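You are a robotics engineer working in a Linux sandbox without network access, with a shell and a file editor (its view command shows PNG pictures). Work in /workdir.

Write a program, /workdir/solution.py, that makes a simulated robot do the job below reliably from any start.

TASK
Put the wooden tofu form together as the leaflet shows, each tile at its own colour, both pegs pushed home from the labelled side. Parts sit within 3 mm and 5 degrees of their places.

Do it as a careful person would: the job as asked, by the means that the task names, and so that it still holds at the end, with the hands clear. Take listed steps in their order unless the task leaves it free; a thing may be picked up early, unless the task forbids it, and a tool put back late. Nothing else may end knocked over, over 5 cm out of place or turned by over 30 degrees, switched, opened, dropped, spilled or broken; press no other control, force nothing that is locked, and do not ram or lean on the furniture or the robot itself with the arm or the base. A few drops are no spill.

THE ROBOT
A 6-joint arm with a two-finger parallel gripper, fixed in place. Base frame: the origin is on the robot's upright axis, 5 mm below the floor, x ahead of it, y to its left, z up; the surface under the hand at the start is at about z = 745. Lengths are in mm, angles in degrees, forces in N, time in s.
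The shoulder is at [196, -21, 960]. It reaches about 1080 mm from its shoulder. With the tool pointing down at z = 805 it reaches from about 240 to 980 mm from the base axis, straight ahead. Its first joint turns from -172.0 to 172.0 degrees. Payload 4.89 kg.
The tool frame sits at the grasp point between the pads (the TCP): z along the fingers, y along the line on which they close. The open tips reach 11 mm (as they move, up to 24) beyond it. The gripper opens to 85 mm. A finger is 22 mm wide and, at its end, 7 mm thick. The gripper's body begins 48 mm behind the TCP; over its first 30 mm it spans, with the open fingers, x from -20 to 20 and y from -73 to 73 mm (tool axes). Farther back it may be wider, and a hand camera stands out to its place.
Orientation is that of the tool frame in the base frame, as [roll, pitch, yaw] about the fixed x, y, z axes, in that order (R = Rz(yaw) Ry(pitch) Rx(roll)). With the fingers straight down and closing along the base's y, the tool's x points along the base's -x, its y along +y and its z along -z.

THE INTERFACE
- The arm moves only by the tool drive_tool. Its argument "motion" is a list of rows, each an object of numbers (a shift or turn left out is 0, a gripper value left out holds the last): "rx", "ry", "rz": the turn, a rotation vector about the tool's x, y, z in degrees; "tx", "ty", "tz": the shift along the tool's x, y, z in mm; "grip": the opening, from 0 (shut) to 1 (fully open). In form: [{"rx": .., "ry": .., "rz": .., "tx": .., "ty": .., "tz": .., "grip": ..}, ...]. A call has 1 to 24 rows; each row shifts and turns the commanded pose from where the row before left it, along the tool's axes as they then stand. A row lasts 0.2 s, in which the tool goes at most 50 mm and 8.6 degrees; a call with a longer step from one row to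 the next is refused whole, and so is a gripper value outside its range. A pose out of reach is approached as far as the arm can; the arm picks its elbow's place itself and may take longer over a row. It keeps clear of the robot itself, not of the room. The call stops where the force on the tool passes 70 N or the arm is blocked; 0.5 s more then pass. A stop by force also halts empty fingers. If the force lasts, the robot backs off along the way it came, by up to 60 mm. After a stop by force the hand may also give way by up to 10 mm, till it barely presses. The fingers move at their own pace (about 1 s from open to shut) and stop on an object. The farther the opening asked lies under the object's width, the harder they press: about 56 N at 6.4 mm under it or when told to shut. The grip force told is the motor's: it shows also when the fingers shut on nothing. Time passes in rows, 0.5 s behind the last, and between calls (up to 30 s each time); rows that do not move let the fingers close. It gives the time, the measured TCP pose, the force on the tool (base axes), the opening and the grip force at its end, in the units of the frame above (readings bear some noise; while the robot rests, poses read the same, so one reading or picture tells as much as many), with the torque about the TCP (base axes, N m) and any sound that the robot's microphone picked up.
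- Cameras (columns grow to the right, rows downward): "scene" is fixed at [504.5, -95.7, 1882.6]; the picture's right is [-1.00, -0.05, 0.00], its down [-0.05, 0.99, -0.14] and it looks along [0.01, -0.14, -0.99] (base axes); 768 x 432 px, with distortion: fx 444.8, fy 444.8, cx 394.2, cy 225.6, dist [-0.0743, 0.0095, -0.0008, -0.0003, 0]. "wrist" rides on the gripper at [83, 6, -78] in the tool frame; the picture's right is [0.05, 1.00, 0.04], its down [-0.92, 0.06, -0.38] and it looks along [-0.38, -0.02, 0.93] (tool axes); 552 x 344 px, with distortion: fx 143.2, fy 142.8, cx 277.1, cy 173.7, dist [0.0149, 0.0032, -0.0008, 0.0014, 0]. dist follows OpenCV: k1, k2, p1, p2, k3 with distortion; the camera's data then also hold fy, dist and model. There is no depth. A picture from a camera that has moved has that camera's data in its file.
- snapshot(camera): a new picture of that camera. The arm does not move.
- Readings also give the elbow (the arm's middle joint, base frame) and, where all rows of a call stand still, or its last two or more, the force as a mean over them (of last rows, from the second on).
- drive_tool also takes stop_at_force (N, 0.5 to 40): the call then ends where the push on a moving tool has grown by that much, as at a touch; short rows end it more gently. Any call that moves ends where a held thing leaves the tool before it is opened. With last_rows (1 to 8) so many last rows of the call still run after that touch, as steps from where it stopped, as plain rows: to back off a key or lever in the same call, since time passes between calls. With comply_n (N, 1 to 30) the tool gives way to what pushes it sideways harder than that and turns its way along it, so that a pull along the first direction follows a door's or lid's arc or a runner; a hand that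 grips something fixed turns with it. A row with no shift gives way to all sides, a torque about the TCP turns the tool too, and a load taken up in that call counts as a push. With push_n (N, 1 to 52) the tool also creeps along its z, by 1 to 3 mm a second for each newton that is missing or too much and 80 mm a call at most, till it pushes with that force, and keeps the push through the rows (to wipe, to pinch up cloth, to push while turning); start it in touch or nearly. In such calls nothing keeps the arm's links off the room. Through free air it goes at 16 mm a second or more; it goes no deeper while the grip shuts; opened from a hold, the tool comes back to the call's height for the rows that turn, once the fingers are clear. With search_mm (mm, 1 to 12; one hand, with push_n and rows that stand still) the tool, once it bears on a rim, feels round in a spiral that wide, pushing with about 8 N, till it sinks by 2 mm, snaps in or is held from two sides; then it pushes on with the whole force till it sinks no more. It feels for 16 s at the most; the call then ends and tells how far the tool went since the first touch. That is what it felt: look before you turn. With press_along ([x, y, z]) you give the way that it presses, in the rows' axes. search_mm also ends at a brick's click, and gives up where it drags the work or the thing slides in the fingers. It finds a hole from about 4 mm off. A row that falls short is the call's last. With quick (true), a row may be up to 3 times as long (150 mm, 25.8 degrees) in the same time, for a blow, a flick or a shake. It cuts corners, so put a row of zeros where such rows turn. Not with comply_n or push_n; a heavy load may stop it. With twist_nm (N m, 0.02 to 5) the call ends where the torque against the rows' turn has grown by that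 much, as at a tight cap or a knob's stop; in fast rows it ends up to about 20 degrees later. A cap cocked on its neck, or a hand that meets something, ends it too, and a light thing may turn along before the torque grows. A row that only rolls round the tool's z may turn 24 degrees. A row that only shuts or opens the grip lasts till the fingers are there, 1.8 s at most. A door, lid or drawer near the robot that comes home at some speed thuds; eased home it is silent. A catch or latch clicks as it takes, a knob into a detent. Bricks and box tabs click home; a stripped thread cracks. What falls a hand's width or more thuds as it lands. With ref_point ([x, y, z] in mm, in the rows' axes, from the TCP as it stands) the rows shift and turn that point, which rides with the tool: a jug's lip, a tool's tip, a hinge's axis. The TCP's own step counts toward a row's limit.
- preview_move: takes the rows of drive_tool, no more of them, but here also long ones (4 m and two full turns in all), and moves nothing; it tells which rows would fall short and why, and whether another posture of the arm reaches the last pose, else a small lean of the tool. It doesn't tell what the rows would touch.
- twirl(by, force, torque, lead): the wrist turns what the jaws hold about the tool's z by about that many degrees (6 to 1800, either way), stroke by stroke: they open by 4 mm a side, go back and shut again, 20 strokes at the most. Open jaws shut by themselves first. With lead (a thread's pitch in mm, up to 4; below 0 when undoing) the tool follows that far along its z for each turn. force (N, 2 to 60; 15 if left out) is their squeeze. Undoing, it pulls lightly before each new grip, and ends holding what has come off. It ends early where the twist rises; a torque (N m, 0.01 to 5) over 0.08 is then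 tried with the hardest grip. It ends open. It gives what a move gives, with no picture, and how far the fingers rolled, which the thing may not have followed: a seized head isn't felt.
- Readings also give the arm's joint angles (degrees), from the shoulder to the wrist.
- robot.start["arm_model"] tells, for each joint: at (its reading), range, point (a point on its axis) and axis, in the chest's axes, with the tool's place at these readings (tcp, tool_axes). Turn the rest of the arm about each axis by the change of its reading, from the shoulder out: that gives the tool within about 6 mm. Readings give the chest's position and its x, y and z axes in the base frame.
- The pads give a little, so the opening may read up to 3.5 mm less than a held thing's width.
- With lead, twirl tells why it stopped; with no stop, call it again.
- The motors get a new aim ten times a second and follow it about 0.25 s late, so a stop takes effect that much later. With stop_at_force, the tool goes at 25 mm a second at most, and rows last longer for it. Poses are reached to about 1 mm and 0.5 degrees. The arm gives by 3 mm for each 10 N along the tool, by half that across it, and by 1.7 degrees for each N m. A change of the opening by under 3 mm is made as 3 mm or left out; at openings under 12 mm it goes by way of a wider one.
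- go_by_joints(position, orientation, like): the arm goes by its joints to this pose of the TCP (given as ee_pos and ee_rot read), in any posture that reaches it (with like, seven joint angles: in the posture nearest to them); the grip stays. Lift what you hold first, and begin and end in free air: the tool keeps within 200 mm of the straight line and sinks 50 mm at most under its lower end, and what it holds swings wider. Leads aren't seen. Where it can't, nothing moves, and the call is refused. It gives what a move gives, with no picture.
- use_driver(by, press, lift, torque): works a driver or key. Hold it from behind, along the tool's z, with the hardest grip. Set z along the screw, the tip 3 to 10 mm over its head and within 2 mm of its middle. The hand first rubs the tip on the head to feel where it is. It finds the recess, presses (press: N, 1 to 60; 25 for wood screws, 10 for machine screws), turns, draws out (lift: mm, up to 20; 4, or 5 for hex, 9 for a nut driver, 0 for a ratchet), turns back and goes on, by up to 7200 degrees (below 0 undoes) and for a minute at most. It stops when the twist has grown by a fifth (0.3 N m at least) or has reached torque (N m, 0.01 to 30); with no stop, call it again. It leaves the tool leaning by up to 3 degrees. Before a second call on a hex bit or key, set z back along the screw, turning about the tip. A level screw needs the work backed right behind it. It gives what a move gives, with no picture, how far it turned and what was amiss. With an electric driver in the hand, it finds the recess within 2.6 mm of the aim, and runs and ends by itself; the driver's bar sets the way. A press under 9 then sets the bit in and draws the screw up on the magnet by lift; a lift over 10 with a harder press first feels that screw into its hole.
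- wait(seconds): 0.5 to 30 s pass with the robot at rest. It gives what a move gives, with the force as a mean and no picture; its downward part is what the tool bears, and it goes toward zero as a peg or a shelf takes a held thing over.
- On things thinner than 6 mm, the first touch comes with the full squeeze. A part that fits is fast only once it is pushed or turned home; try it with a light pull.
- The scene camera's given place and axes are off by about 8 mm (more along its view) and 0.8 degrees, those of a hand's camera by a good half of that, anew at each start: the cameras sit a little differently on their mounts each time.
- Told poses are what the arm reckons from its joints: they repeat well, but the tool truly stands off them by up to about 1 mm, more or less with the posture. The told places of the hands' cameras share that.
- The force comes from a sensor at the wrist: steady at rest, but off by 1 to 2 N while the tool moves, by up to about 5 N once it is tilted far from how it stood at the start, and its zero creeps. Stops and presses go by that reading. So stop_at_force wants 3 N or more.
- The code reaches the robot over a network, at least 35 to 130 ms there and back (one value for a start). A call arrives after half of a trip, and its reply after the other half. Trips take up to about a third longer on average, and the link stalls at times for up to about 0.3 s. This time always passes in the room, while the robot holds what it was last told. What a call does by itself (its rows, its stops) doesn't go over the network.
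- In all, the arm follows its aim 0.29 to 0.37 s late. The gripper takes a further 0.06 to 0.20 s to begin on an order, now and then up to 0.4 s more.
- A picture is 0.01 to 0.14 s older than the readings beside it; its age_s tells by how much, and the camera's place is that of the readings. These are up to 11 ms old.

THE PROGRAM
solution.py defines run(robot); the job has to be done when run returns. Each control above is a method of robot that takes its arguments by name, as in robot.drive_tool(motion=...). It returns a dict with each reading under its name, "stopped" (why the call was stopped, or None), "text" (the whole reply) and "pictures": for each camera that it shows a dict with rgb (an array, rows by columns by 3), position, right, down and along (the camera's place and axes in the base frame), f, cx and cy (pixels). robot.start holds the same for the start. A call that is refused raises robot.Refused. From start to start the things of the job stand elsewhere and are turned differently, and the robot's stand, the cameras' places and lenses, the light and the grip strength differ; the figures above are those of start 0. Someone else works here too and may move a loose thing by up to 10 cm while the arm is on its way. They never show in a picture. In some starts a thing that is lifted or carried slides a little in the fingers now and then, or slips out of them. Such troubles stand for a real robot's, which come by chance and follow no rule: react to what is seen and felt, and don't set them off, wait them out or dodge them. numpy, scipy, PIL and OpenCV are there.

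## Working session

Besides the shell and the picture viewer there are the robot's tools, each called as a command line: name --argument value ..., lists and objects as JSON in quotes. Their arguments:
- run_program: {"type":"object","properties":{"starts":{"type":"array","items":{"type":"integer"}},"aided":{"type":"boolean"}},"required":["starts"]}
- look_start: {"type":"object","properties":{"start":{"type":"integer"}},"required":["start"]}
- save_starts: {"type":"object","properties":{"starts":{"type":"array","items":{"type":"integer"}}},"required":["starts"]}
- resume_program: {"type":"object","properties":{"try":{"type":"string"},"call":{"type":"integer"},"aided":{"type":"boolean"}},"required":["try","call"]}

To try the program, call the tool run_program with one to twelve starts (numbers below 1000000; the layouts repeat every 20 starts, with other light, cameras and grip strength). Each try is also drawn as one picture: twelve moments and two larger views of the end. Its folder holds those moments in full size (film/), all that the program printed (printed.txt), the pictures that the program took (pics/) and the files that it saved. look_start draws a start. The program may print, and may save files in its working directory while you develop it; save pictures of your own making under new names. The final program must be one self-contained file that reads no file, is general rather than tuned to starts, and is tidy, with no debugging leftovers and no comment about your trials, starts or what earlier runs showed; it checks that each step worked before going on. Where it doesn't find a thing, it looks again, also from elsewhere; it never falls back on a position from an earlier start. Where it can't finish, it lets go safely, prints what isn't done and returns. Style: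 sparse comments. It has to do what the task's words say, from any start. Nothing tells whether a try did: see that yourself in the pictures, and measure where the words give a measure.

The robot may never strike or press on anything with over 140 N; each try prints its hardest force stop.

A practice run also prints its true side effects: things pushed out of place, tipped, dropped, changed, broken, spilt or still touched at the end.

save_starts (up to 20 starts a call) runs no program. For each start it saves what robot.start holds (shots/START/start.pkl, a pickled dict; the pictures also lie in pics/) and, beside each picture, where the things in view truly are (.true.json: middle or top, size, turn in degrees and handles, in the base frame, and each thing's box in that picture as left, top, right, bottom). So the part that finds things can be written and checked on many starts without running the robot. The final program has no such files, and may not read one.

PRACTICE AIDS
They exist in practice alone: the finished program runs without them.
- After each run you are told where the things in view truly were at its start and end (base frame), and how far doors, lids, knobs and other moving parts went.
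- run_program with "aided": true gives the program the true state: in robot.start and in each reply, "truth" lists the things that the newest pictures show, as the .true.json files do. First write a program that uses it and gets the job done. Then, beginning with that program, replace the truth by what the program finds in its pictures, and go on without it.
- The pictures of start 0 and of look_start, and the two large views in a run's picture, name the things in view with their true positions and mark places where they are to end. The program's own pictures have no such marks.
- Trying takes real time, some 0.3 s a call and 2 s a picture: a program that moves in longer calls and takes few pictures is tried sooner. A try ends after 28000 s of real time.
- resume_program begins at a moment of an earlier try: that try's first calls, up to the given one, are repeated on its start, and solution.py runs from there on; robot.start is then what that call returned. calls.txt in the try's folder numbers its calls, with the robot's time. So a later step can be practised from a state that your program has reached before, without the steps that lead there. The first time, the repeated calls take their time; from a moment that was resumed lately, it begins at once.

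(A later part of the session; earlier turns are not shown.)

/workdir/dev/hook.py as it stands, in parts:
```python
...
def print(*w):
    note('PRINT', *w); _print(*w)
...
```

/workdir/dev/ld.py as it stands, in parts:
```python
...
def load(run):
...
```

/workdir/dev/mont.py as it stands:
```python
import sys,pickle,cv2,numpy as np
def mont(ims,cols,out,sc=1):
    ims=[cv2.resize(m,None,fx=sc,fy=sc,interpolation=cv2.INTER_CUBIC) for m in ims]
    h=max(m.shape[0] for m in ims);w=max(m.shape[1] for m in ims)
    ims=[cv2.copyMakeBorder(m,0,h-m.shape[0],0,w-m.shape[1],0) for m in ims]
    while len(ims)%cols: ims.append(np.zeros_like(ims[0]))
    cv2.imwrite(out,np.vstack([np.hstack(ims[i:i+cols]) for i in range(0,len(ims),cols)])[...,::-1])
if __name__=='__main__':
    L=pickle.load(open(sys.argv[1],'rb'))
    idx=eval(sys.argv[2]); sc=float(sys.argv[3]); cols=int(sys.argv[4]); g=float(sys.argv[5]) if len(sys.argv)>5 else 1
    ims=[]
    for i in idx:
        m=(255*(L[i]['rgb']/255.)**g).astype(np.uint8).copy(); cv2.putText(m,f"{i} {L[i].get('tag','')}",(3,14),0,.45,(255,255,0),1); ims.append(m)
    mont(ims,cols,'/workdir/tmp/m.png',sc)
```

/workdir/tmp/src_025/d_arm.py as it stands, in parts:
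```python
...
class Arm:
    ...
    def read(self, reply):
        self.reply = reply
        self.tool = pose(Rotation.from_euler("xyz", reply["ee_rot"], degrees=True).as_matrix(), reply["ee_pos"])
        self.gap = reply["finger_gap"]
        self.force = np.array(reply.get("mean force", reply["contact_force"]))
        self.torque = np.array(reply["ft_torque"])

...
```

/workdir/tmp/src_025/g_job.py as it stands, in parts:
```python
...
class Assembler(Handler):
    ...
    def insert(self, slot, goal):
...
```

```bash
cd /workdir && cat src/g_job.py
```

```text
# ---------------------------------------------------------------- assembly


class BaseMoved(Setback):
    pass


class Slot:
    """A part's place in the base's frame.

    On its way down the part may catch on rims, at these heights over its place. A part with two ends,
    span apart, goes in with one of them lower by lean, so that they find their way one at a time.
    """

    def __init__(self, name, shape, place, rims=(), span=0, lean=0, yaw=0, colour=None):
        self.name, self.span, self.lean = name, span * shape.scale, lean
        self.seat = self.aim = shift(np.multiply(place, shape.scale)) @ turn(Z * yaw)
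        self.part = Body(shape, self.seat, colour)
        self.rims = np.multiply(rims, shape.scale)
        self.turns = [turn(Z * a) for a in range(0, 360, PERIOD[shape.kind])]
        self.filled, self.tries = False, 0


def make_slots(shapes, colours):
    """The places in the leaflet's order."""
    scale = shapes["base"].scale
    slots = [Slot("mould side", shapes["side"], (0, y, 20), [6], 210, 7) for y in (30, -30)]
    for i in (0, 2, 1):
        slot = Slot(colours[i] + " tile", shapes["tile"], (CELLS[i], 0, 20), [44], colour=colours[i])
        # Tiles are let go at the ribs' height. The hand is too wide to go down beside a post,
        # so the outer ones are laid on the inner rib and then slid off it.
        slot.aim = shift([np.sign(CELLS[i]) * (117 * scale - 71), 0, 26 * scale])
        slots.append(slot)
    slots += [Slot("cross board", shapes["cross"], (RIBS[i], 0, 26), [44, 22], 60, 5, yaw=90) for i in (1, 2, 0, 3)]
    slots += [Slot("press block", shapes["block"], (x, 0, 32), [38]) for x in CELLS]
    slots += [Slot("press bar", shapes["bar"], (0, 0, 90), [40], 256, 8)]
    return slots + [Slot("locking peg", shapes["peg"], (x, 2, 106.6)) for x in POSTS]


def spiral(n):
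    return turn(Z * 137.5 * n)[:3, 0] * 0.36 * np.sqrt(n)


class Assembler(Handler):
    """Fills the slots in their order, and takes up again whatever goes wrong."""

    def __init__(self, robot):
        super().__init__(robot)
        self.shaken = False

    def off_seat(self, slot, part):
        """A part's shift and turn away from its place."""
        return min((unscrew(inv(self.base.T @ slot.seat) @ part.T @ T) for T in slot.turns), key=norm)

    def seated(self, slot, part, leeway=1.0):
        off = self.off_seat(slot, part) / leeway
        return part.score > 0.5 and norm(off[:3]) < 2.7 and norm(off[3:]) < 3.8

    def in_hole(self, slot, part):
        off = self.off_seat(slot, part)
        return part.kind == "peg" and part.score > 0.5 and -37 * self.scale < off[1] < 4 and norm(off[[0, 2]]) < 5

    def on_rib(self, slot, part):
        """Where the middle of a tile is that rests on an inner rib beside its cell, or None."""
        off = self.off_seat(slot, part)
        x = slot.seat[0, 3] + (off[0] if abs(off[0]) > 3 else -np.sign(off[4]) * max(abs(off[0]), 1))
        near = part.kind == "tile" and part.score > 0.6 and (abs(off) < [34, 6, 10, 6, 16, 10]).all()
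        return x if near and abs(x) < 60 * self.scale and (abs(off[4]) > 3.5 or abs(off[0]) > 15) else None

    def nearly_in(self, slot, part):
        leeway = 5 if part.kind == "side" else 1
        return self.seated(slot, part, leeway) or self.in_hole(slot, part) or self.on_rib(slot, part) is not None

    def hand_over(self, place, yaw):
        """The tool pointing down at a place in the base's frame, turned by yaw or by half a turn more."""
        hands = [shift(place) @ turn(Z * a) @ DOWN for a in (yaw, yaw + 180)]
        return min(hands, key=lambda T: abs(self.arm.posture(self.base.T @ T)[2]))

    def ways_in(self, slot, part):
        ways = grasps(part) if alike(part, slot.part) else ()
        return [(grasp.cost, grasp, self.base.T @ slot.aim @ T) for grasp in ways for T in slot.turns]

    def ease(self, slot, part):
        """Parts that lie on the form are taken first, then those that are best seen and reached."""
        choice = self.choose(part, self.ways_in(slot, part))
        return 100 * self.on_form(part) + 5 * part.score - (choice.cost if choice else 30)

    def sight(self):
        """Measures the held part and the base in one picture."""
        view = self.arm.picture()
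        self.refit_held(view)
        if not self.refit_base([view]):
            raise BaseMoved("the base is no longer where it was")

    def holding_at(self, T):
        """The tool pose that has the held part at a pose in the base's frame."""
        return self.base.T @ T @ inv(self.held.T)

    def short_of(self, goal, point):
        """How far a point of the held part is from its place, in the base's axes."""
        return apply(inv(self.base.T) @ self.arm.tool @ self.held.T, point) - apply(goal, point)

    def lower(self, slot, goal):
        """Lowers the held part into its place, feeling round for the opening wherever it catches."""
        arm, rim = self.arm, slot.rims[-1]
        first = X * slot.span / 2 * np.sign(self.held.T[0, 0])

        def tool(height, offset=0):
            drop = np.clip(height - rim + 3, -slot.lean, slot.lean)
            lean = about(-first, turn(swing(first, 2 * first - Z * drop)))
            return self.holding_at(shift(Z * height + offset) @ goal @ lean)

        height = lowest = hover = slot.rims[0] + slot.lean + 5
        self.travel(tool(hover))
        self.sight()
        self.go(tool(hover + 3))
        misses = 0
        for attempt in range(27):
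            if attempt % 3 == 0:
                self.sight()
            offset = spiral(misses)
            self.move(tool(height, offset), 4, stop_at_force=8)
            arm.align(tool(height, offset), apply(self.held.T, first if height > rim + slot.lean else -first))
            note("  aligned", self.short_of(goal, first), self.short_of(goal, -first), offset[:2])
            self.drive([tool(h, offset) for h in np.arange(height, rim - 6, -1.3)], stop_at_force=3.5)
            height = self.short_of(goal, -first)[2]
            note("  feel", attempt, self.short_of(goal, first), self.short_of(goal, -first), arm.force, arm.torque)
            if height < rim - 2.7:
                near = self.holding_at(shift(Z * min(4, height)) @ goal)
                if not self.move(near, 3, stop_at_force=8) and slot.part.kind == "tile":
                    arm.align(near, self.held.T[:3, 3])
                self.move(self.holding_at(shift(Z * -2.5) @ goal), 1.3, stop_at_force=5)
                height = self.short_of(goal, 0 * first)[2]
                note("  seated", self.short_of(goal, first), self.short_of(goal, -first), arm.force, arm.torque)
                if height < 2.8 or max(height, lowest) < 9:
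                    return True
            misses = 0 if height < lowest - 3 and attempt else misses + 1
            lowest = min(lowest, height)
            back = max(height + 2.5, hover if attempt % 9 == 8 else rim + 2.5)
            self.drive([tool(h, offset) for h in np.linspace(height, back, int((back - height) / 3) + 2)[1:]])
            height = back
        return False

    def push_peg(self, slot, goal):
        """Takes the height of the peg's tip by touching the post's top, and pushes it in till the base gives way."""
        arm, scale = self.arm, self.scale
        tip, entry, top = Y * 26 * scale, 38 * scale, 130 * scale - goal[2, 3]

        def tool(short, height):
            return self.holding_at(shift([0, -short, height]) @ goal)

        def push(short, height, force):
            self.move(tool(short, height), 1.5, stop_at_force=force)
            note("  pushed", self.short_of(goal, tip), arm.force @ self.base.T[:3, :3], bool(arm.reply["stopped"]))
            self.sight()
            note("  peg at", self.short_of(goal, tip))
            return -self.short_of(goal, tip)[1]

        for _ in range(2):
            self.travel(tool(entry + 15, top))
            self.sight()
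            self.go(tool(entry - 12, top + 13))
            if not self.move(tool(entry - 12, top - 7), 0.8, stop_at_force=3):
                continue
            note("  touch", self.short_of(goal, tip)[2] - top, arm.force @ self.base.T[:3, :3])
            self.held.T = shift(arm.tool[2, :3] * (top - self.short_of(goal, tip)[2])) @ self.held.T
            self.drive([tool(entry - 12, top + 4), tool(entry + 4, top + 4)])
            for lift in (0.2, 0.7, -0.3, 1.2, -0.8):
                self.move(tool(entry + 4, lift), 4, stop_at_force=6)
                self.sight()
                arm.align(tool(entry + 3, lift), apply(self.held.T, tip), self.base.T[:3, 1])
                note("  aligned", self.short_of(goal, tip))
                before, short = np.inf, push(entry - 10, lift, 4)
                if short < entry - 3:
                    while 1 < short < before - 5:
                        before, short = short, push(max(short - 9, -0.5), 0.2, 9)
                    if short < entry - 4.5:
                        return True
            self.move(tool(entry + 8, 0), 4)
        return False

    def squeeze_peg(self, slot, out):
        """Presses a peg home with one finger behind the post, so that the loose base isn't pushed away."""
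        arm, scale = self.arm, self.scale
        post = [slot.seat[0, 3], 8 * scale, 0]
        hand = about(post, turn(X * 2)) @ self.hand_over(post, 0)

        def astride(span, gap, tips):
            return self.base.T @ shift([0, -span / 2, tips]) @ hand @ shift(-Z * tip_reach(gap))

        span = 34 * scale + out
        # First low, till the peg's tip meets the finger behind the hole; then with that finger above the hole.
        for end, tips in ((56 * scale, 110 * scale), (34 * scale, 116.3 * scale + 1.4)):
            if end > 50 * scale and span < end + 2:
                continue
            self.go(astride(span, span + 9, tips), span + 9)
            stalls = 0
            while stalls < 2:
                before = arm.gap
                gap = max(before - 4.5 - 3 * stalls, end - 6)
                span = max(min(span, before - 3.5), end)
                self.drive([astride(span, max(span, before - 3.5), tips)] * 3, gap=gap)
                stalls = stalls + 1 if arm.gap > before - 1 else 0
                note("  squeeze", gap, arm.gap, end, arm.reply["finger_force"], arm.force @ self.base.T[:3, :3])
            span = arm.gap
            arm.grip(span + 9)
        if span < 40 * scale:
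            self.level_peg(slot, -1)

    def level_peg(self, slot, end):
        """Presses a peg's head (end -1) or tip (end 1) flat with the shut fingers."""
        top = 124.2 if end < 0 else 115.2
        T = self.base.T @ self.hand_over([slot.seat[0, 3], end * (8 * self.scale + 14), top * self.scale + tip_reach(0)], 90)
        self.go(shift(Z * 6) @ T, 0)
        self.move(shift(-Z * 7) @ T, 0.8, stop_at_force=14)
        note("  levelled", end, self.arm.tool[2, 3] - T[2, 3], self.arm.force)

    def slide_tile(self, slot, x):
        """Pushes a tile that lies on a rib, with its middle at x, into its cell with the shut fingers."""
        way = np.sign(slot.seat[0, 3] - x)
        hand = self.hand_over([-way * (24.25 * self.scale + 7.5), 0, 33.5 * self.scale + tip_reach(0)], 90)

        def behind(x, lead):
            return self.base.T @ shift(X * (x - way * lead)) @ hand

        self.go(behind(x, 5), 0)
        self.move(behind(slot.seat[0, 3], -2), 1.5, stop_at_force=4)
        note("  slid", unscrew(inv(behind(slot.seat[0, 3], 0)) @ self.arm.tool)[:3])
        self.move(shift(self.base.T[:3, 0] * -3 * way) @ self.arm.aim)

    def straighten(self, slot):
        """Sets a leaning side upright by closing the fingers on it."""
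        hands = [(g.cost, self.base.T @ slot.seat @ g.T) for g in grasps(slot.part)]
        _, T = min(hands, key=lambda h: h[0] + self.tightness(h[1], 45, self.bodies()) + 99 * (not self.arm.reaches(h[1])))
        self.go(shift(Z * 28) @ T, 45)
        if not self.move(T, 3, stop_at_force=4):
            self.arm.grip(0)
            note("  straightened", self.arm.gap)
            self.arm.grip(16)

    def locate(self, slot, count, guess=None):
        """Looks how the part at a slot lies."""
        for _ in range(2):
            views = self.look_round(apply(self.base.T, slot.seat[:3, 3] * [0.6, 0, 1]), count)
            slot.filled = True
            try:
                if self.refit_base(views):
                    break
                self.find_base_again()
            finally:
                slot.filled = False
        faults = {"peg": [shift(-Y * out) for out in range(5, 36, 6)],
                  "side": [shift(Z * 5)] + [about(Z * 3, turn(X * a)) @ shift(Z) for a in (-15, -7, 7, 15)],
                  "tile": [shift([-2 * s, 0, 3]) @ turn(Y * 7 * s) for s in (-1, 1)]}.get(slot.part.kind, [shift(Z * 5)])
        others, fits = self.bodies(), []
        for T in [self.base.T @ slot.seat @ fault for fault in [np.eye(4)] + faults] + ([guess.T] if guess else []):
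            part = fit(slot.part.at(T), views, [3] * 6, others, fine=(4, 3, 2, 2))
            fits.append((part.score + agreement(part, views, others) + 0.1 * (not fits), part))
        note("  merits", np.array([f[0] for f in fits]))
        return max(fits, key=lambda f: f[0])[1]

    def confirm(self, slot, part=None):
        """Checks that a part sits in its place; sides, tiles and pegs are helped along till they do."""
        for attempt in range(6):
            part = self.locate(slot, 4 if attempt else 2, part)
            off = self.off_seat(slot, part)
            note("  inspect", part.score, off, part)
            if self.seated(slot, part) and (part.kind != "peg" or off[1] > -1.7 or attempt > 1):
                slot.filled = True
                return
            if self.in_hole(slot, part) and off[1] < -1.2 - 0.15 * abs(off[3]):
                self.squeeze_peg(slot, -off[1])
            elif self.in_hole(slot, part):
                self.level_peg(slot, 1 if off[3] > 2 else -1)
            elif (x := self.on_rib(slot, part)) is not None:
                self.slide_tile(slot, x)
            elif part.kind == "side" and part.score > 0.5 and 3 < abs(off[3]) < 22:
                self.straighten(slot)
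            elif attempt:
                break
        self.lost = part.centre
        if part.score > 0.45:
            self.loose.append(part)
        raise Setback("it doesn't sit in its place")

    def insert(self, slot, goal):
        put = self.push_peg if slot.part.kind == "peg" else self.lower
        for tries_left in (2, 1, 0):
            try:
                went_in = put(slot, goal)
                break
            except Setback as why:
                note("  insert:", why)
                if not (self.held and tries_left):
                    raise
                if isinstance(why, BaseMoved):
                    self.find_base_again()
        if not went_in:
            raise Setback("it doesn't go in")
        out = -self.short_of(goal, 0 * Y)[1]
        self.let_go()
        if slot.part.kind == "peg":
            self.squeeze_peg(slot, max(out, 0))
        elif slot.part.kind == "tile" and slot.seat[0, 3]:
            self.slide_tile(slot, slot.aim[0, 3])

    def make_room(self, part):
        """Sets aside what may hem a part in: the last thing put on the form, or the nearest loose one."""
        placed = [s for s in self.slots if s.filled and s.part.kind != "tile"]
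        points = apply(part.T, part.shape.skin)
        near = [b for b in self.loose if b is not part and b.distance(points) < 30]
        if near:
            other = min(near, key=lambda b: b.distance(points))
        elif self.base.distance(points) < 30 and placed and placed[-1].part.kind != "peg":
            other = self.locate(placed[-1], 2)
            self.loose.append(other)
        else:
            return
        note("  set aside", other.kind)
        self.bad_spots = []
        choice = self.choose(other, self.ways_to_turn(other, self.free_spot(other)))
        if choice:
            self.pick(other, self.look_round(other.centre), choice)
            self.put_down(choice.goal)

    def work_on(self, slot):
        """Puts a part into the slot or, if none lies ready for that, brings one nearer to being so."""
        note(slot.name)
        self.unfold()
        if self.held:
            self.put_down()
        wanted = next((b for b in self.loose if self.on_form(b) and b.score > 0.74), slot.part)
        part, views = self.find_part(wanted, lambda b: self.ease(slot, b))
        if not (alike(part, slot.part) or self.on_form(part)):
            return
        direct = self.choose(part, self.ways_in(slot, part))
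        cost = direct.cost if direct else 35
        if alike(part, slot.part) and self.nearly_in(slot, part) and (part.kind != "tile" or cost > 13):
            self.loose.remove(part)
            return self.confirm(slot, part)
        # Till a cross board holds them, a light knock tips the sides.
        unsteady = self.shaken and not any(s.filled for s in self.slots if s.part.kind == "cross")
        if unsteady and not self.on_form(part):
            for side in [s for s in self.slots[:2] if s.filled]:
                self.confirm(side)
            self.shaken = False
            return
        if unsteady or cost > 9:
            spot = self.free_spot(part)
            detour = self.choose(part, self.ways_to_turn(part, spot))
            if not detour or detour.cost > 12 and norm(part.centre - spot) < 90:
                self.bad_spots.append(spot)
            if detour and detour.cost < cost + (5 if unsteady else -5):
                note("  detour", detour.cost, detour.gap, unscrew(detour.grasp.T), [angle((T @ detour.grasp.T)[:3, 2], -Z).round() for T in (part.T, detour.goal)], detour.goal[2, :3], detour.goal[:3, 3])
                self.pick(part, views, detour)
                return self.put_down(detour.goal)
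        if not direct:
            if len(self.bad_spots) > 1:
                self.make_room(part)
            raise Setback("there is no room to take it")
        note("  plan", direct.cost, direct.gap, direct.grasp.T[:3, 3], angle(direct.grasp.T[:3, 2], -Z))
        goal = inv(self.base.T) @ direct.goal
        self.pick(part, views, direct)
        if part.kind == "tile" and not self.pattern_up():
            return self.put_down()
        self.insert(slot, goal)
        self.confirm(slot)

    def survey(self):
        views = self.find_base()
        shown = label_colours(self.base, views)
        order = max(itertools.permutations(range(3)), key=lambda p: shown[range(3), p].sum())
        self.slots = make_slots(self.shapes, [TILE_COLOURS[i] for i in order])
        plan = Plan(views, self.base.centre, 750)
        self.take_stock(plan)
        self.ground = Ground(plan, self.table, self.bodies(), self.arm.shoulder)
        note("stock", *[f"{b.kind[:2]}{b.score * 100:.0f}" for b in self.loose])

    def assemble(self):
        self.survey()
        while slot := next((s for s in self.slots if not s.filled), None):
            slot.tries += 1
            if slot.tries > 20:
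                return
            try:
                self.work_on(slot)
            except (Setback, self.arm.robot.Refused) as why:
                print(f"{slot.name}: {why}")
                slot.tries += 9 * isinstance(why, Missing)
                self.shaken = True
            if slot.filled:
                self.bad_spots = []
        self.confirm(self.slots[-2])

    def withdraw(self):
        """Puts down whatever is still held, and takes the hand clear."""
        if self.held:
            try:
                self.put_down()
            except Setback:
                self.move(shift(Z * (self.table - self.arm.aim[2, 3])) @ self.arm.aim, 4, stop_at_force=4)
                self.let_go()
        self.move(self.raised(self.arm.aim), 25)


def run(robot):
    job = Assembler(robot)
    for step in (job.assemble, job.withdraw):
        try:
            step()
        except (Setback, robot.Refused) as why:
            print(f"Stopped: {why}")
    left = [slot.name for slot in job.slots if not slot.filled] if job.slots else ["all parts"]
    print("Not in place: " + ", ".join(left) if left else "The tofu form is put together.")
```

```bash
cd /workdir && cat dev/ld.py; cat dev/hook.py | head -80; ls runs | tail -15; ls runs/025_start110 runs/025_start110/film; python3 -c "
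import json,glob
for f in sorted(glob.glob('shots/0/*.true.json')+glob.glob('shots/0/pics/*.true.json')):
    d=json.load(open(f)); print(f); 
    t=d if isinstance(d,list) else d.get('things',d)
    print([x.get('name') for x in t] if isinstance(t,list) else t.keys())
"
```

```text
import os;os.environ['OMP_NUM_THREADS']='1'
import sys,pickle,time,glob
sys.path.insert(0,'/workdir/dev')
exec(''.join(open(f).read() for f in sorted(glob.glob('/workdir/src/*.py'))))
np.set_printoptions(suppress=True,precision=2,linewidth=170)
from mont import mont
def load(run):
    run=sorted(glob.glob(f'/workdir/runs/{run}*'))[0]
    d=pickle.load(open(run+'/log.pkl','rb'));pics=sorted(glob.glob(run+'/pics/*_wrist.png'),key=lambda p:int(os.path.basename(p).split('_')[0]))[-len(d['log']):]
    lens=Lens();last=d['log'][-1];lens.fix,lens.white,lens.hue=last['fix'],last['white'],last['hue']
    V=[];sh={}
    def B(t):
        k=(t[0],t[3])
        if k not in sh: sh[k]=Shape(*k)
        return Body(sh[k],t[2],t[1])
    for l,p in zip(d['log'],pics):
        l['rgb']=cv2.imread(p)[...,::-1];v=View(l,lens,l['tool'],l['gap']);v.bodies=[B(t) for t in l['bodies']];v.held=l['held'] and B(l['held']);v.truth=l['truth'];v.file=p;V.append(v)
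    return V
def overlay(v,bodies=None,sc=2,at=None,half=70):
    if bodies is None: bodies=v.bodies+([v.held.at(v.tool@v.held.T)] if v.held else [])
    m=cv2.resize((255*(v.image/255.)**.7).astype(np.uint8),None,fx=sc,fy=sc,interpolation=cv2.INTER_CUBIC)
    for b in bodies:
        P=apply(b.T,b.shape.sharp+.1*(b.shape.one+b.shape.other))
        for x,y in ((v.project(P[v.shows(P,bodies)])+.5)*sc-.5).round().astype(int): m[y,x]=(0,255,255)
    if at is not None:
        x,y=np.clip(v.project(at),half,v.size-half).astype(int)*sc;m=m[y-half*sc:y+half*sc,x-half*sc:x+half*sc]
    return m
def classes(v):
    C=dict(red=(255,0,0),yellow=(255,255,0),light=(255,190,130),dark=(130,50,20),green=(0,200,0),blue=(60,120,255),black=(255,0,255),bare=(120,120,120))
    return np.clip(sum(v.mask(k)[...,None]*np.array(c) for k,c in C.items()),0,255).astype(np.uint8)
if __name__=='__main__':
    V=load(sys.argv[1]);sc=int(os.environ.get('SC',2))
    mont([overlay(V[int(i)],[] if os.environ.get('RAW') else None,sc) for i in sys.argv[2:]],int(os.environ.get('C',2)),'/workdir/tmp/o.png',1)


import pickle, time, traceback, zlib
np.set_printoptions(suppress=True, precision=2, linewidth=200)
_L = dict(log=[], notes=[], truth=None)
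_job = [None]
def _cmp(b):
    tr = [t for t in _L['truth'] or [] if b.kind in t['name']]
    if not tr: return ''
    t = min(tr, key=lambda t: norm(t['centre'] - b.centre))
    return f"[vs truth {apply(b.T, Z * b.shape.size[2] / 2) - t['centre']} y{wrap(heading(b.T[:3, 0]) - t['yaw'], PERIOD[b.kind]):.1f} t{b.tilt:.0f}/{t['tilt']}]"
def note(*w):
    s = ' '.join(f'{x:.2f}' if isinstance(x, (float, np.floating)) else _cmp(x) if isinstance(x, Body) else str(x).replace('np.float64', '') for x in w)
    _L['notes'].append(f"{_job[0].arm.reply['clock']:.0f}s p{len(_L['log']) - 1} " + ' '.join(s.split()).join(['  ' * s.startswith(' '), '']))
_print = print
def print(*w):
    note('PRINT', *w); _print(*w)
_picture = Arm.picture
def _pic(self):
    v = _picture(self); j = _job[0]
    f = lambda b: (b.kind, b.colour, b.T, b.shape.scale)
    _L['log'].append(dict(v.data, tool=v.tool, gap=v.gap, fix=self.lens.fix, white=self.lens.white, hue=dict(self.lens.hue), truth=_L['truth'],
                          bodies=[f(b) for b in j.bodies()], held=j.held and f(j.held), tag='', scores=[b.score for b in j.loose], filled=[s.filled for s in j.slots], width=j.width))
    _L['ground'] = j.ground and vars(j.ground)
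    return v
Arm.picture = _pic
class _Spy:
    def __init__(s, r): s.r = r; s.start = r.start; s.Refused = r.Refused
    def __getattr__(s, n):
        def call(**k):
            o = getattr(s.r, n)(**k)
            if o.get('truth') and n == 'snapshot': _L['truth'] = o['truth']
            for l in o['text'].splitlines():
                if 'sound' in l or 'heard' in l: note('SOUND', l)
            return o
        return call
_init = Bench.__init__
def _i(self, r): _job[0] = self; _init(self, r)
Bench.__init__ = _i
_run = run
def run(robot):
    t = time.time()
    try: _run(_Spy(robot))
    except Exception: print(traceback.format_exc()[-700:])
    _print('filled', sum(s.filled for s in _job[0].slots), 'real', round(time.time() - t), 'cpu', round(time.process_time()))
    open('notes.txt', 'w').write('\n'.join(_L['notes']) + '\n')
    for l in _L['log']: l['rgb'] = None
    pickle.dump(_L, open('log.pkl', 'wb'))
RESUME = None
if RESUME:
    def _assemble(self):
        l = pickle.loads(zlib.decompress(RESUME[0]))
        L = self.arm.lens; L.fix, L.white, L.hue = l['fix'], l['white'], l['hue']
        sc = l['bodies'][0][3]
        self.shapes = {k: Shape(k, sc) for k in DRAWINGS}
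        B = [Body(self.shapes[k], T, c) for k, c, T, _ in l['bodies']]
        self.base = B[0]; self.table = self.base.foot
        self.slots = make_slots(self.shapes, TILE_COLOURS)
        for s, f in zip(self.slots, l['filled']): s.filled = f
        self.loose = B[1 + sum(l['filled']):]
        for b, s in zip(self.loose, l['scores']): b.score = s
        self.ground = Ground.__new__(Ground); vars(self.ground).update(l['ground']); self.width = l['width']
        if l['held']: self.held = Body(self.shapes[l['held'][0]], l['held'][2], l['held'][1])
        _extra(self)
    def _extra(self): pass
    Assembler.survey = _assemble
024_start105
024_start106
024_start107
024_start108
024_start109
025_start110
025_start111
025_start112
025_start113
025_start114
025_start115
025_start116
025_start117
025_start118
025_start119
runs/025_start110:
calls.txt
film
film.png
log.pkl
notes.txt
pics
printed.txt
solution.py

runs/025_start110/film:
00_0s.png
01_41s.png
02_87s.png
03_148s.png
04_206s.png
05_286s.png
06_404s.png
07_560s.png
08_738s.png
09_908s.png
10_1062s.png
11_1239s.png
shots/0/pics/000_scene.true.json
['mould base', 'mould side', 'mould side', 'green pattern tile', 'press block', 'yellow pattern tile', 'press block', 'red pattern tile', 'press block', 'cross board', 'cross board', 'cross board', 'cross board', 'press bar', 'locking peg', 'locking peg']
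shots/0/pics/000_wrist.true.json
['mould base', 'mould side', 'mould side', 'green pattern tile', 'press block', 'yellow pattern tile', 'press block', 'red pattern tile', 'press block', 'cross board', 'cross board', 'cross board', 'cross board', 'press bar', 'locking peg', 'locking peg']
```

```bash
cd /workdir && cat dev/mont.py; python3 - <<'E'
import sys,glob,cv2,numpy as np
sys.path.insert(0,'dev')
from mont import mont
ims=[]
for s in range(110,119):
    p=sorted(glob.glob(f'runs/025_start{s}/pics/*_wrist.png'),key=lambda p:int(p.split('/')[-1].split('_')[0]))
    ims.append(cv2.resize(cv2.imread(p[9])[...,::-1],(552,344)))
mont(ims,3,'tmp/o.png',1)
E
```

```text
import sys,pickle,cv2,numpy as np
def mont(ims,cols,out,sc=1):
    ims=[cv2.resize(m,None,fx=sc,fy=sc,interpolation=cv2.INTER_CUBIC) for m in ims]
    h=max(m.shape[0] for m in ims);w=max(m.shape[1] for m in ims)
    ims=[cv2.copyMakeBorder(m,0,h-m.shape[0],0,w-m.shape[1],0) for m in ims]
    while len(ims)%cols: ims.append(np.zeros_like(ims[0]))
    cv2.imwrite(out,np.vstack([np.hstack(ims[i:i+cols]) for i in range(0,len(ims),cols)])[...,::-1])
if __name__=='__main__':
    L=pickle.load(open(sys.argv[1],'rb'))
    idx=eval(sys.argv[2]); sc=float(sys.argv[3]); cols=int(sys.argv[4]); g=float(sys.argv[5]) if len(sys.argv)>5 else 1
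    ims=[]
    for i in idx:
        m=(255*(L[i]['rgb']/255.)**g).astype(np.uint8).copy(); cv2.putText(m,f"{i} {L[i].get('tag','')}",(3,14),0,.45,(255,255,0),1); ims.append(m)
    mont(ims,cols,'/workdir/tmp/m.png',sc)
```

View /workdir/tmp/o.png

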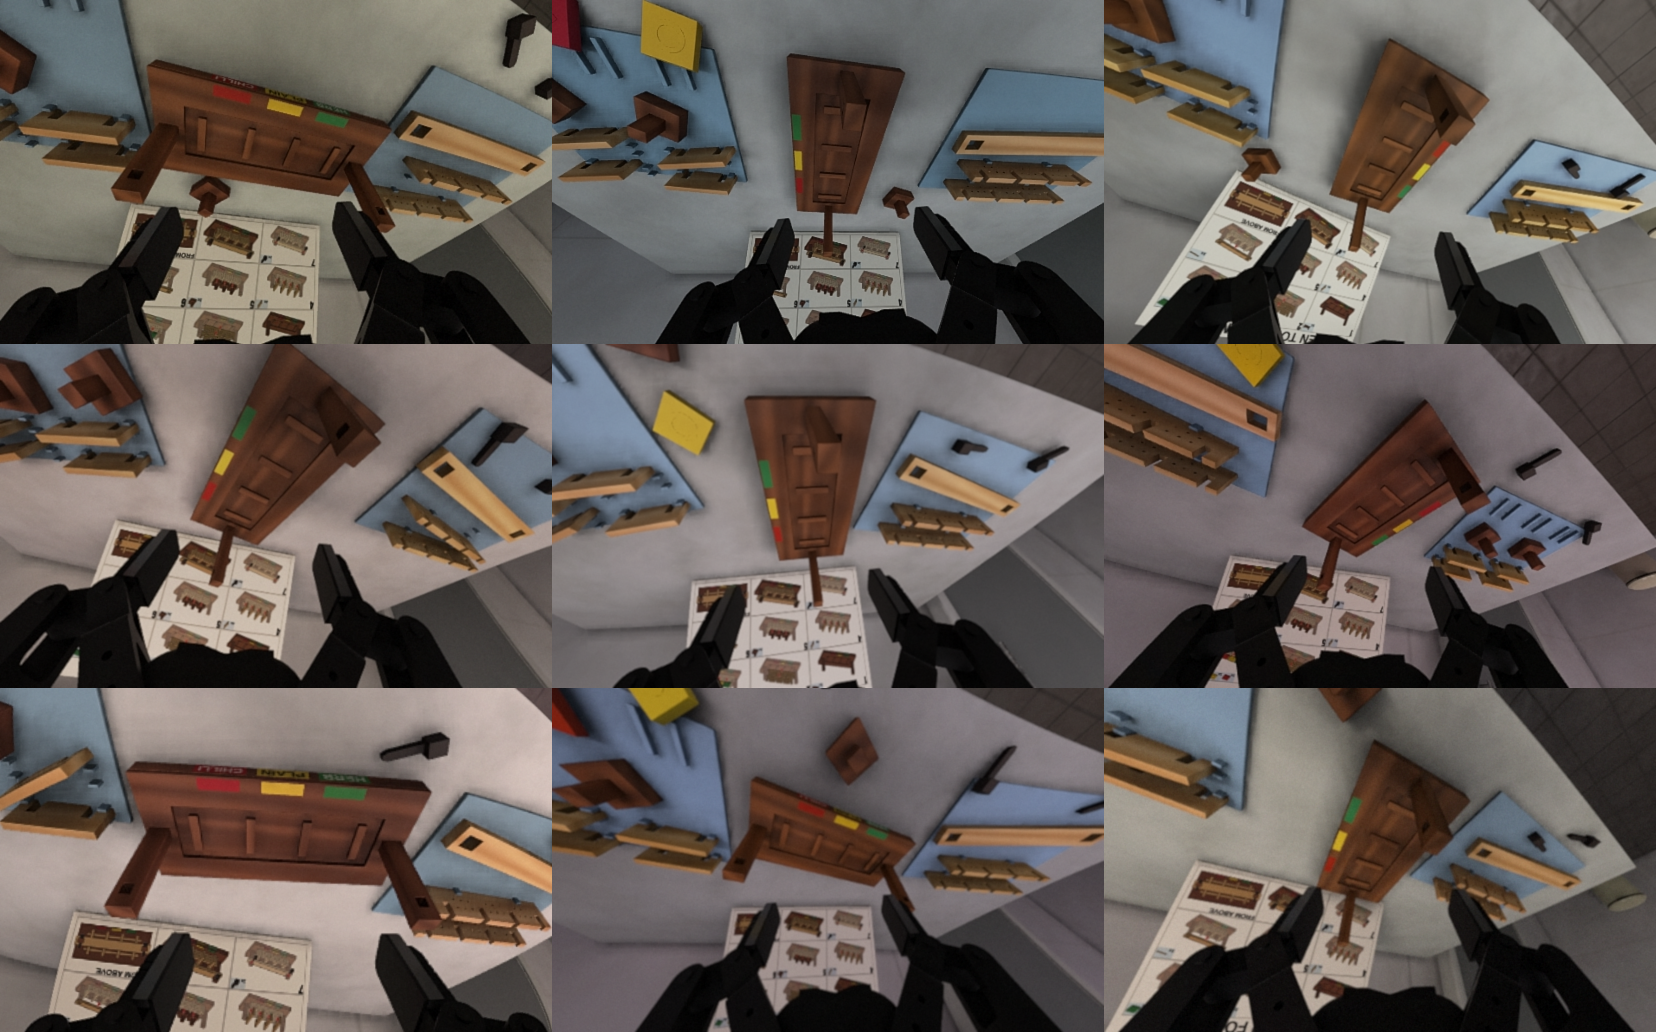

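```bash
cd /workdir && python3 - <<'E'
import sys,glob,cv2,numpy as np
sys.path.insert(0,'dev')
from mont import mont
def pics(r): return sorted(glob.glob(f'runs/{r}/pics/*_wrist.png'),key=lambda p:int(p.split('/')[-1].split('_')[0]))
p=pics('025_start116')
mont([cv2.resize(cv2.imread(f)[...,::-1],(552,344)) for f in p[15:24]],3,'tmp/o.png',1)
E
```

```text
(no output)
```

View /workdir/tmp/o.png

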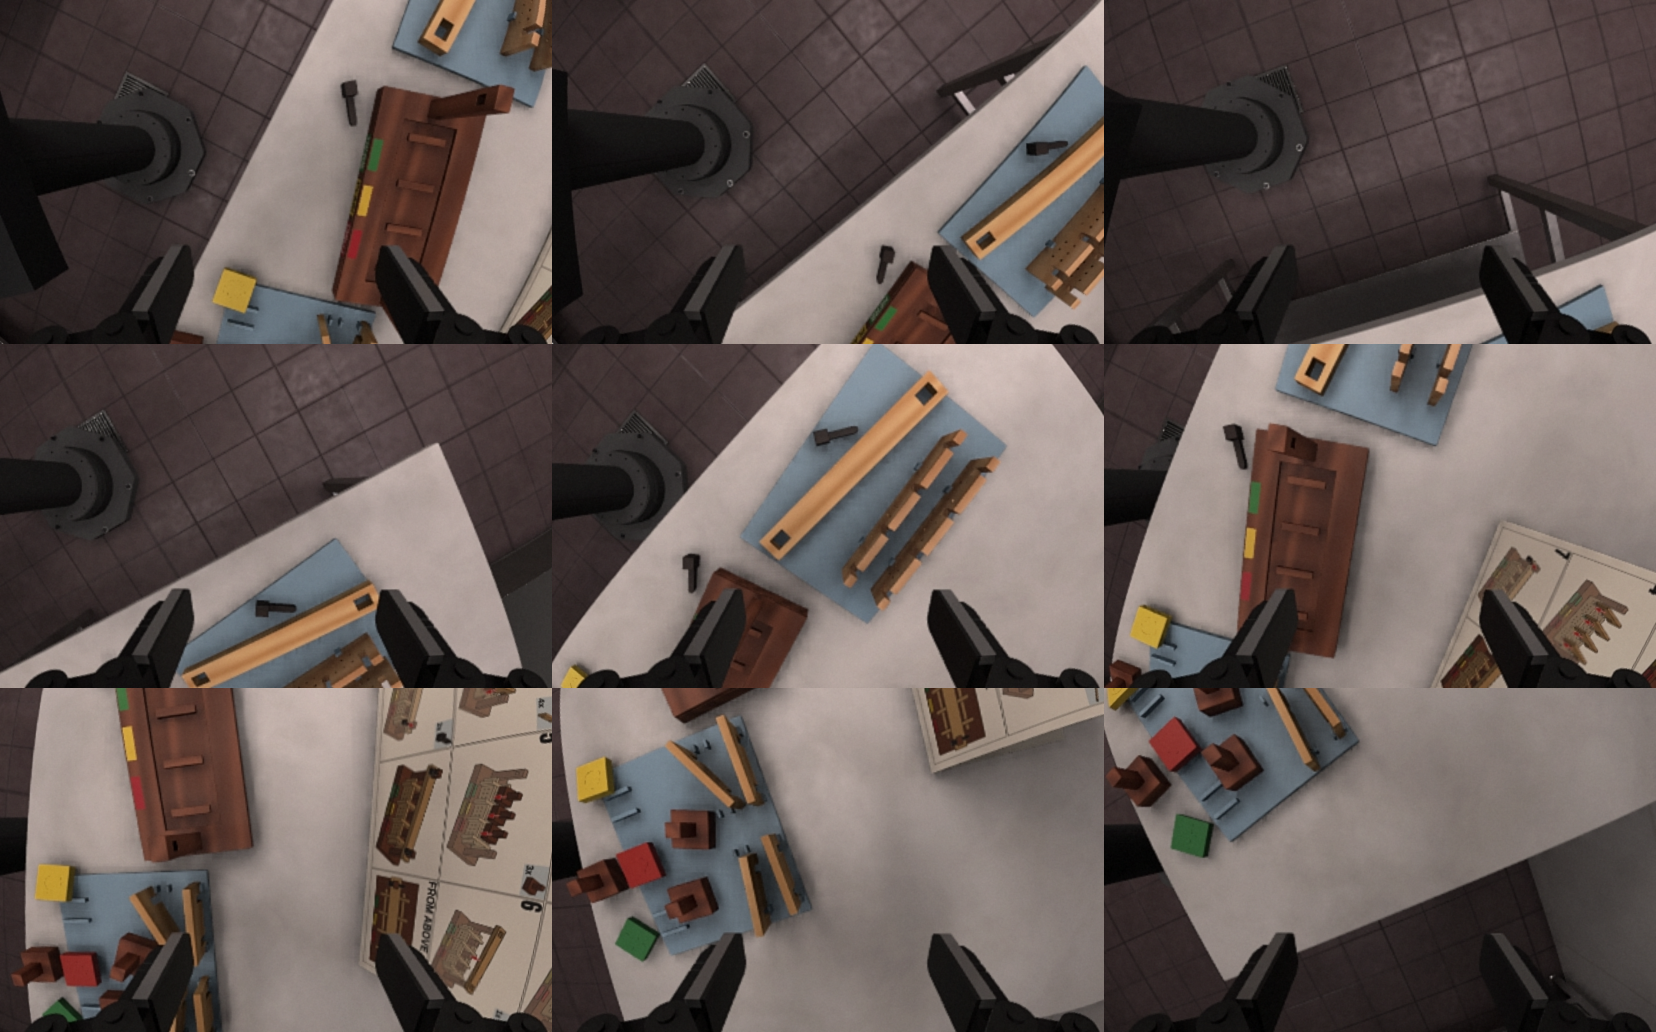

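View /workdir/runs/025_start116/film.png

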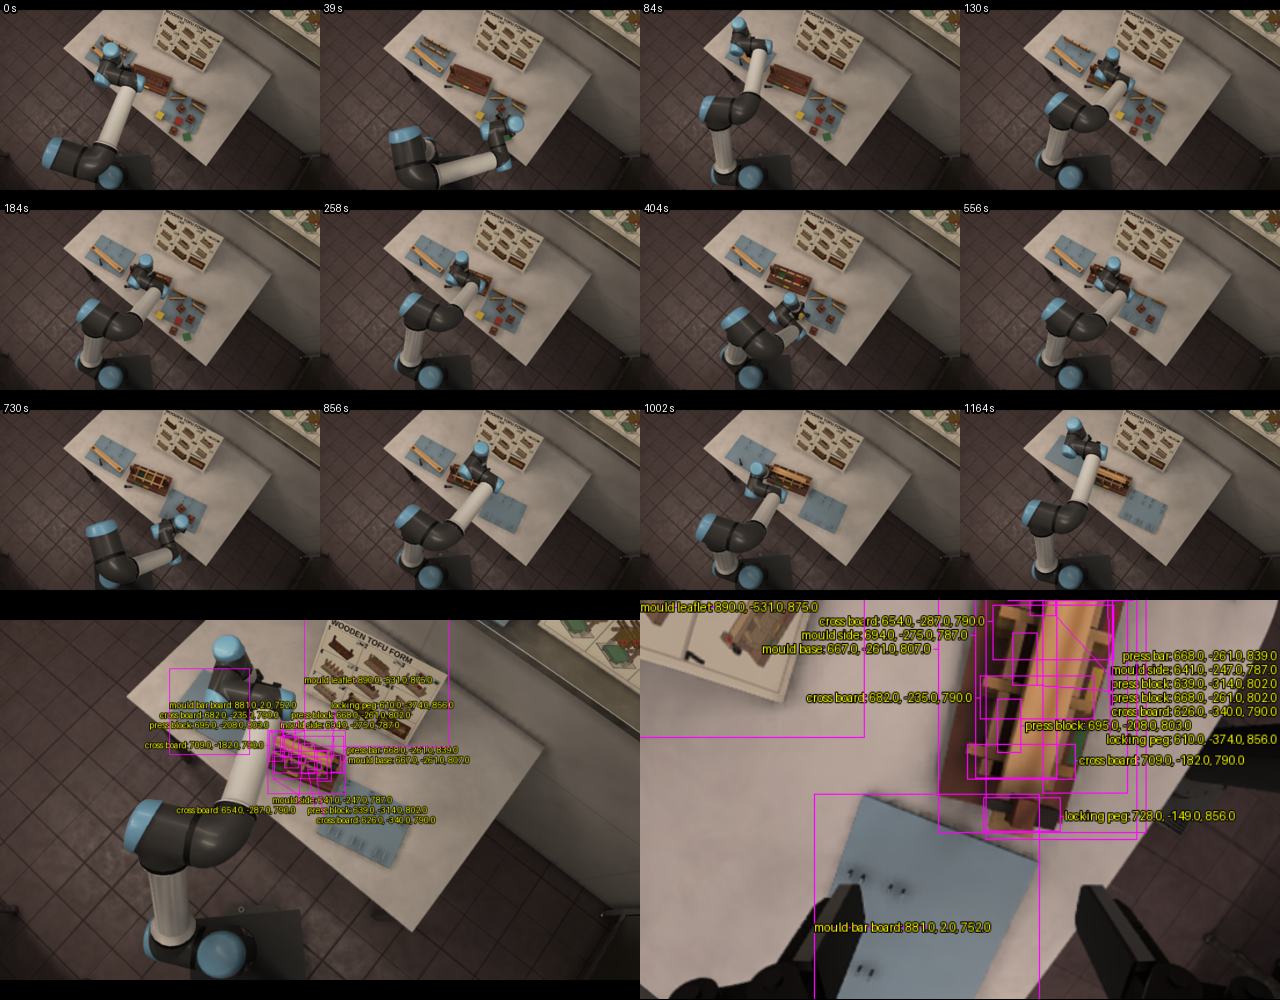

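```bash
cd /workdir && cat > dev/leaf.py <<'E'
exec(open('dev/ld.py').read().split("if __name__")[0])
import re
ims=[]
for s in range(100,120):
    run=glob.glob(f'runs/02[45]_start{s}')[0]
    V=load(os.path.basename(run))
    # leaflet: find by SIFT against reference in the wrist pictures
    ims.append(V)
    V[:]=[v for v in V[:24]]
ref=cv2.imread('runs/025_start116/film/01_39s.png')
print(ref.shape)
cv2.imwrite('tmp/o.png',cv2.resize(ref,None,fx=2,fy=2,interpolation=cv2.INTER_CUBIC))
E
python3 - <<'E'
import sys,glob,cv2,numpy as np
sys.path.insert(0,'dev')
from mont import mont
ims=[cv2.resize(cv2.imread(f'shots/{s}/pics/000_scene.png')[...,::-1],(384,216)) for s in range(20)]
mont(ims,4,'tmp/o.png',1)
print([cv2.imread(f'shots/{s}/pics/000_scene.png').shape for s in range(3)])
E
```

```text
[(432, 768, 3), (432, 768, 3), (432, 768, 3)]
```

View /workdir/tmp/o.png

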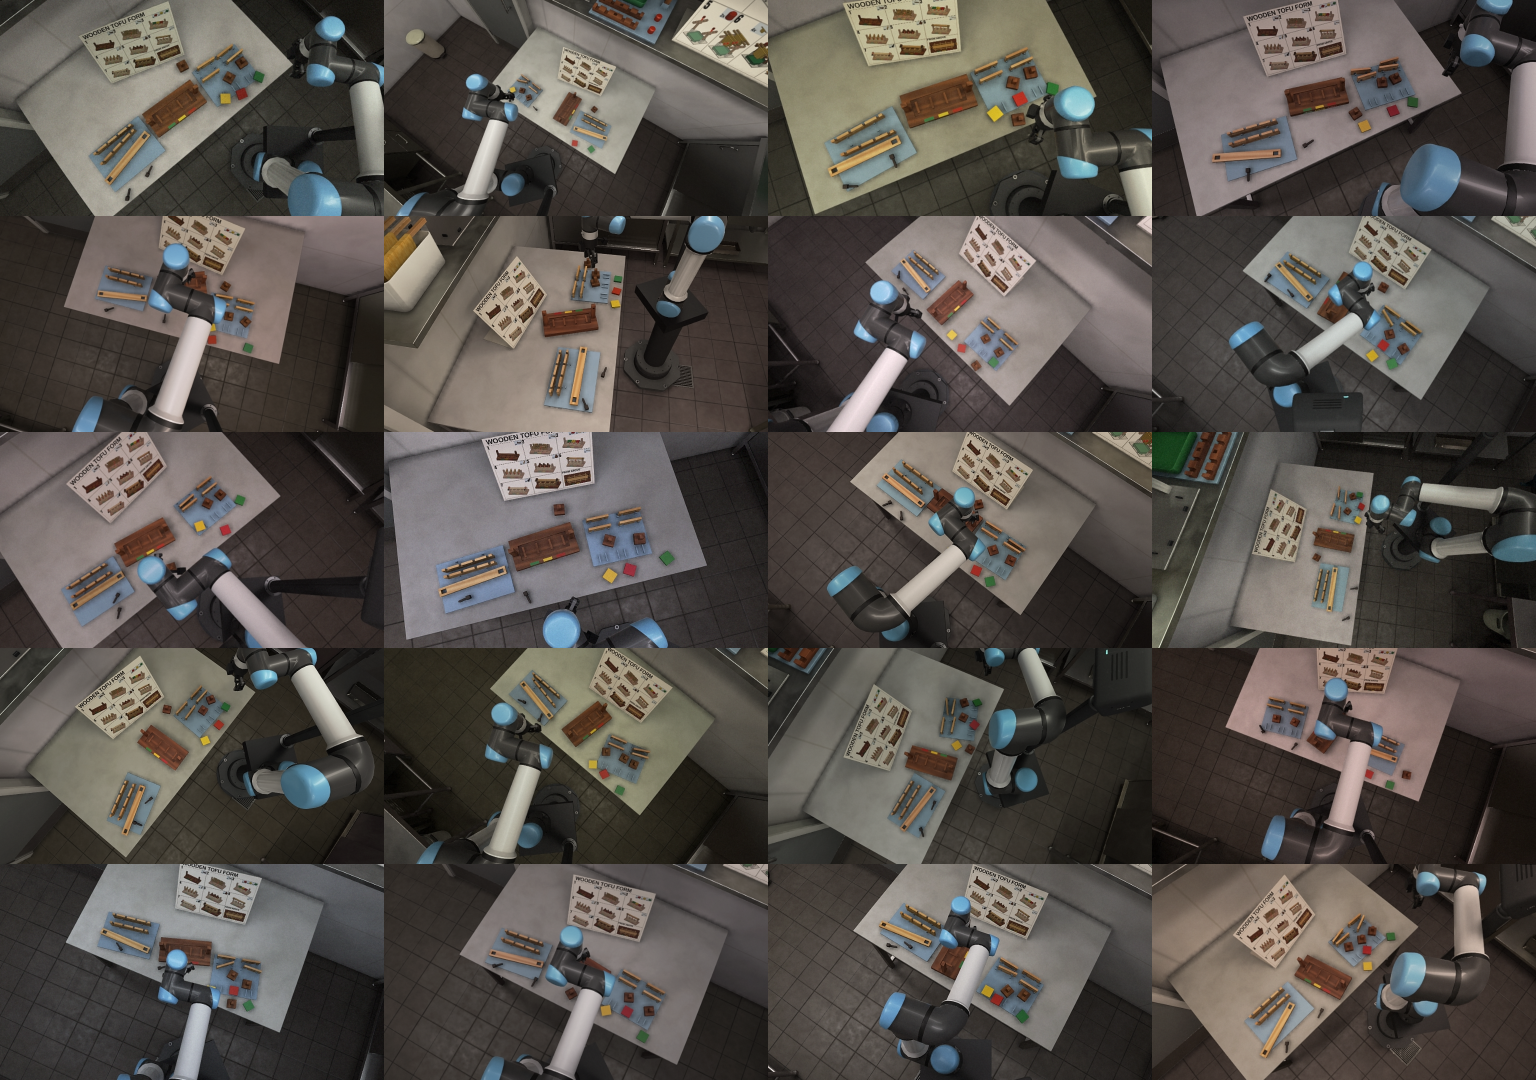

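```bash
cd /workdir && rm dev/leaf.py; python3 - <<'E'
import sys,glob,cv2,numpy as np
sys.path.insert(0,'dev')
from mont import mont
L=lambda s: cv2.resize(cv2.imread(f'shots/{s}/pics/000_scene.png'),None,fx=3,fy=3,interpolation=cv2.INTER_CUBIC)
r=L(0)
H=cv2.getPerspectiveTransform(np.float32([[78,34],[167,1],[185,50],[109,82]])*6,np.float32([[0,0],[600,0],[600,500],[0,500]]))
ref=cv2.warpPerspective(r,H,(600,500))
sift=cv2.SIFT_create();k0,d0=sift.detectAndCompute(ref,None)
ims=[]
for s in range(20):
    m=L(s);k,d=sift.detectAndCompute(m,None)
    g=[a for a,b in cv2.BFMatcher().knnMatch(d0,d,k=2) if a.distance<.8*b.distance]
    H,_=cv2.findHomography(np.float32([k[a.trainIdx].pt for a in g]),np.float32([k0[a.queryIdx].pt for a in g]),cv2.RANSAC,6)
    w=cv2.resize(cv2.warpPerspective(m,H,(600,500)),(300,250),interpolation=cv2.INTER_AREA).astype(float)
    ims.append(np.clip(w/np.percentile(w,85,axis=(0,1))*225,0,255).astype(np.uint8)[...,::-1])
mont(ims,5,'tmp/o.png',1)
E
```

```text
(no output)
```

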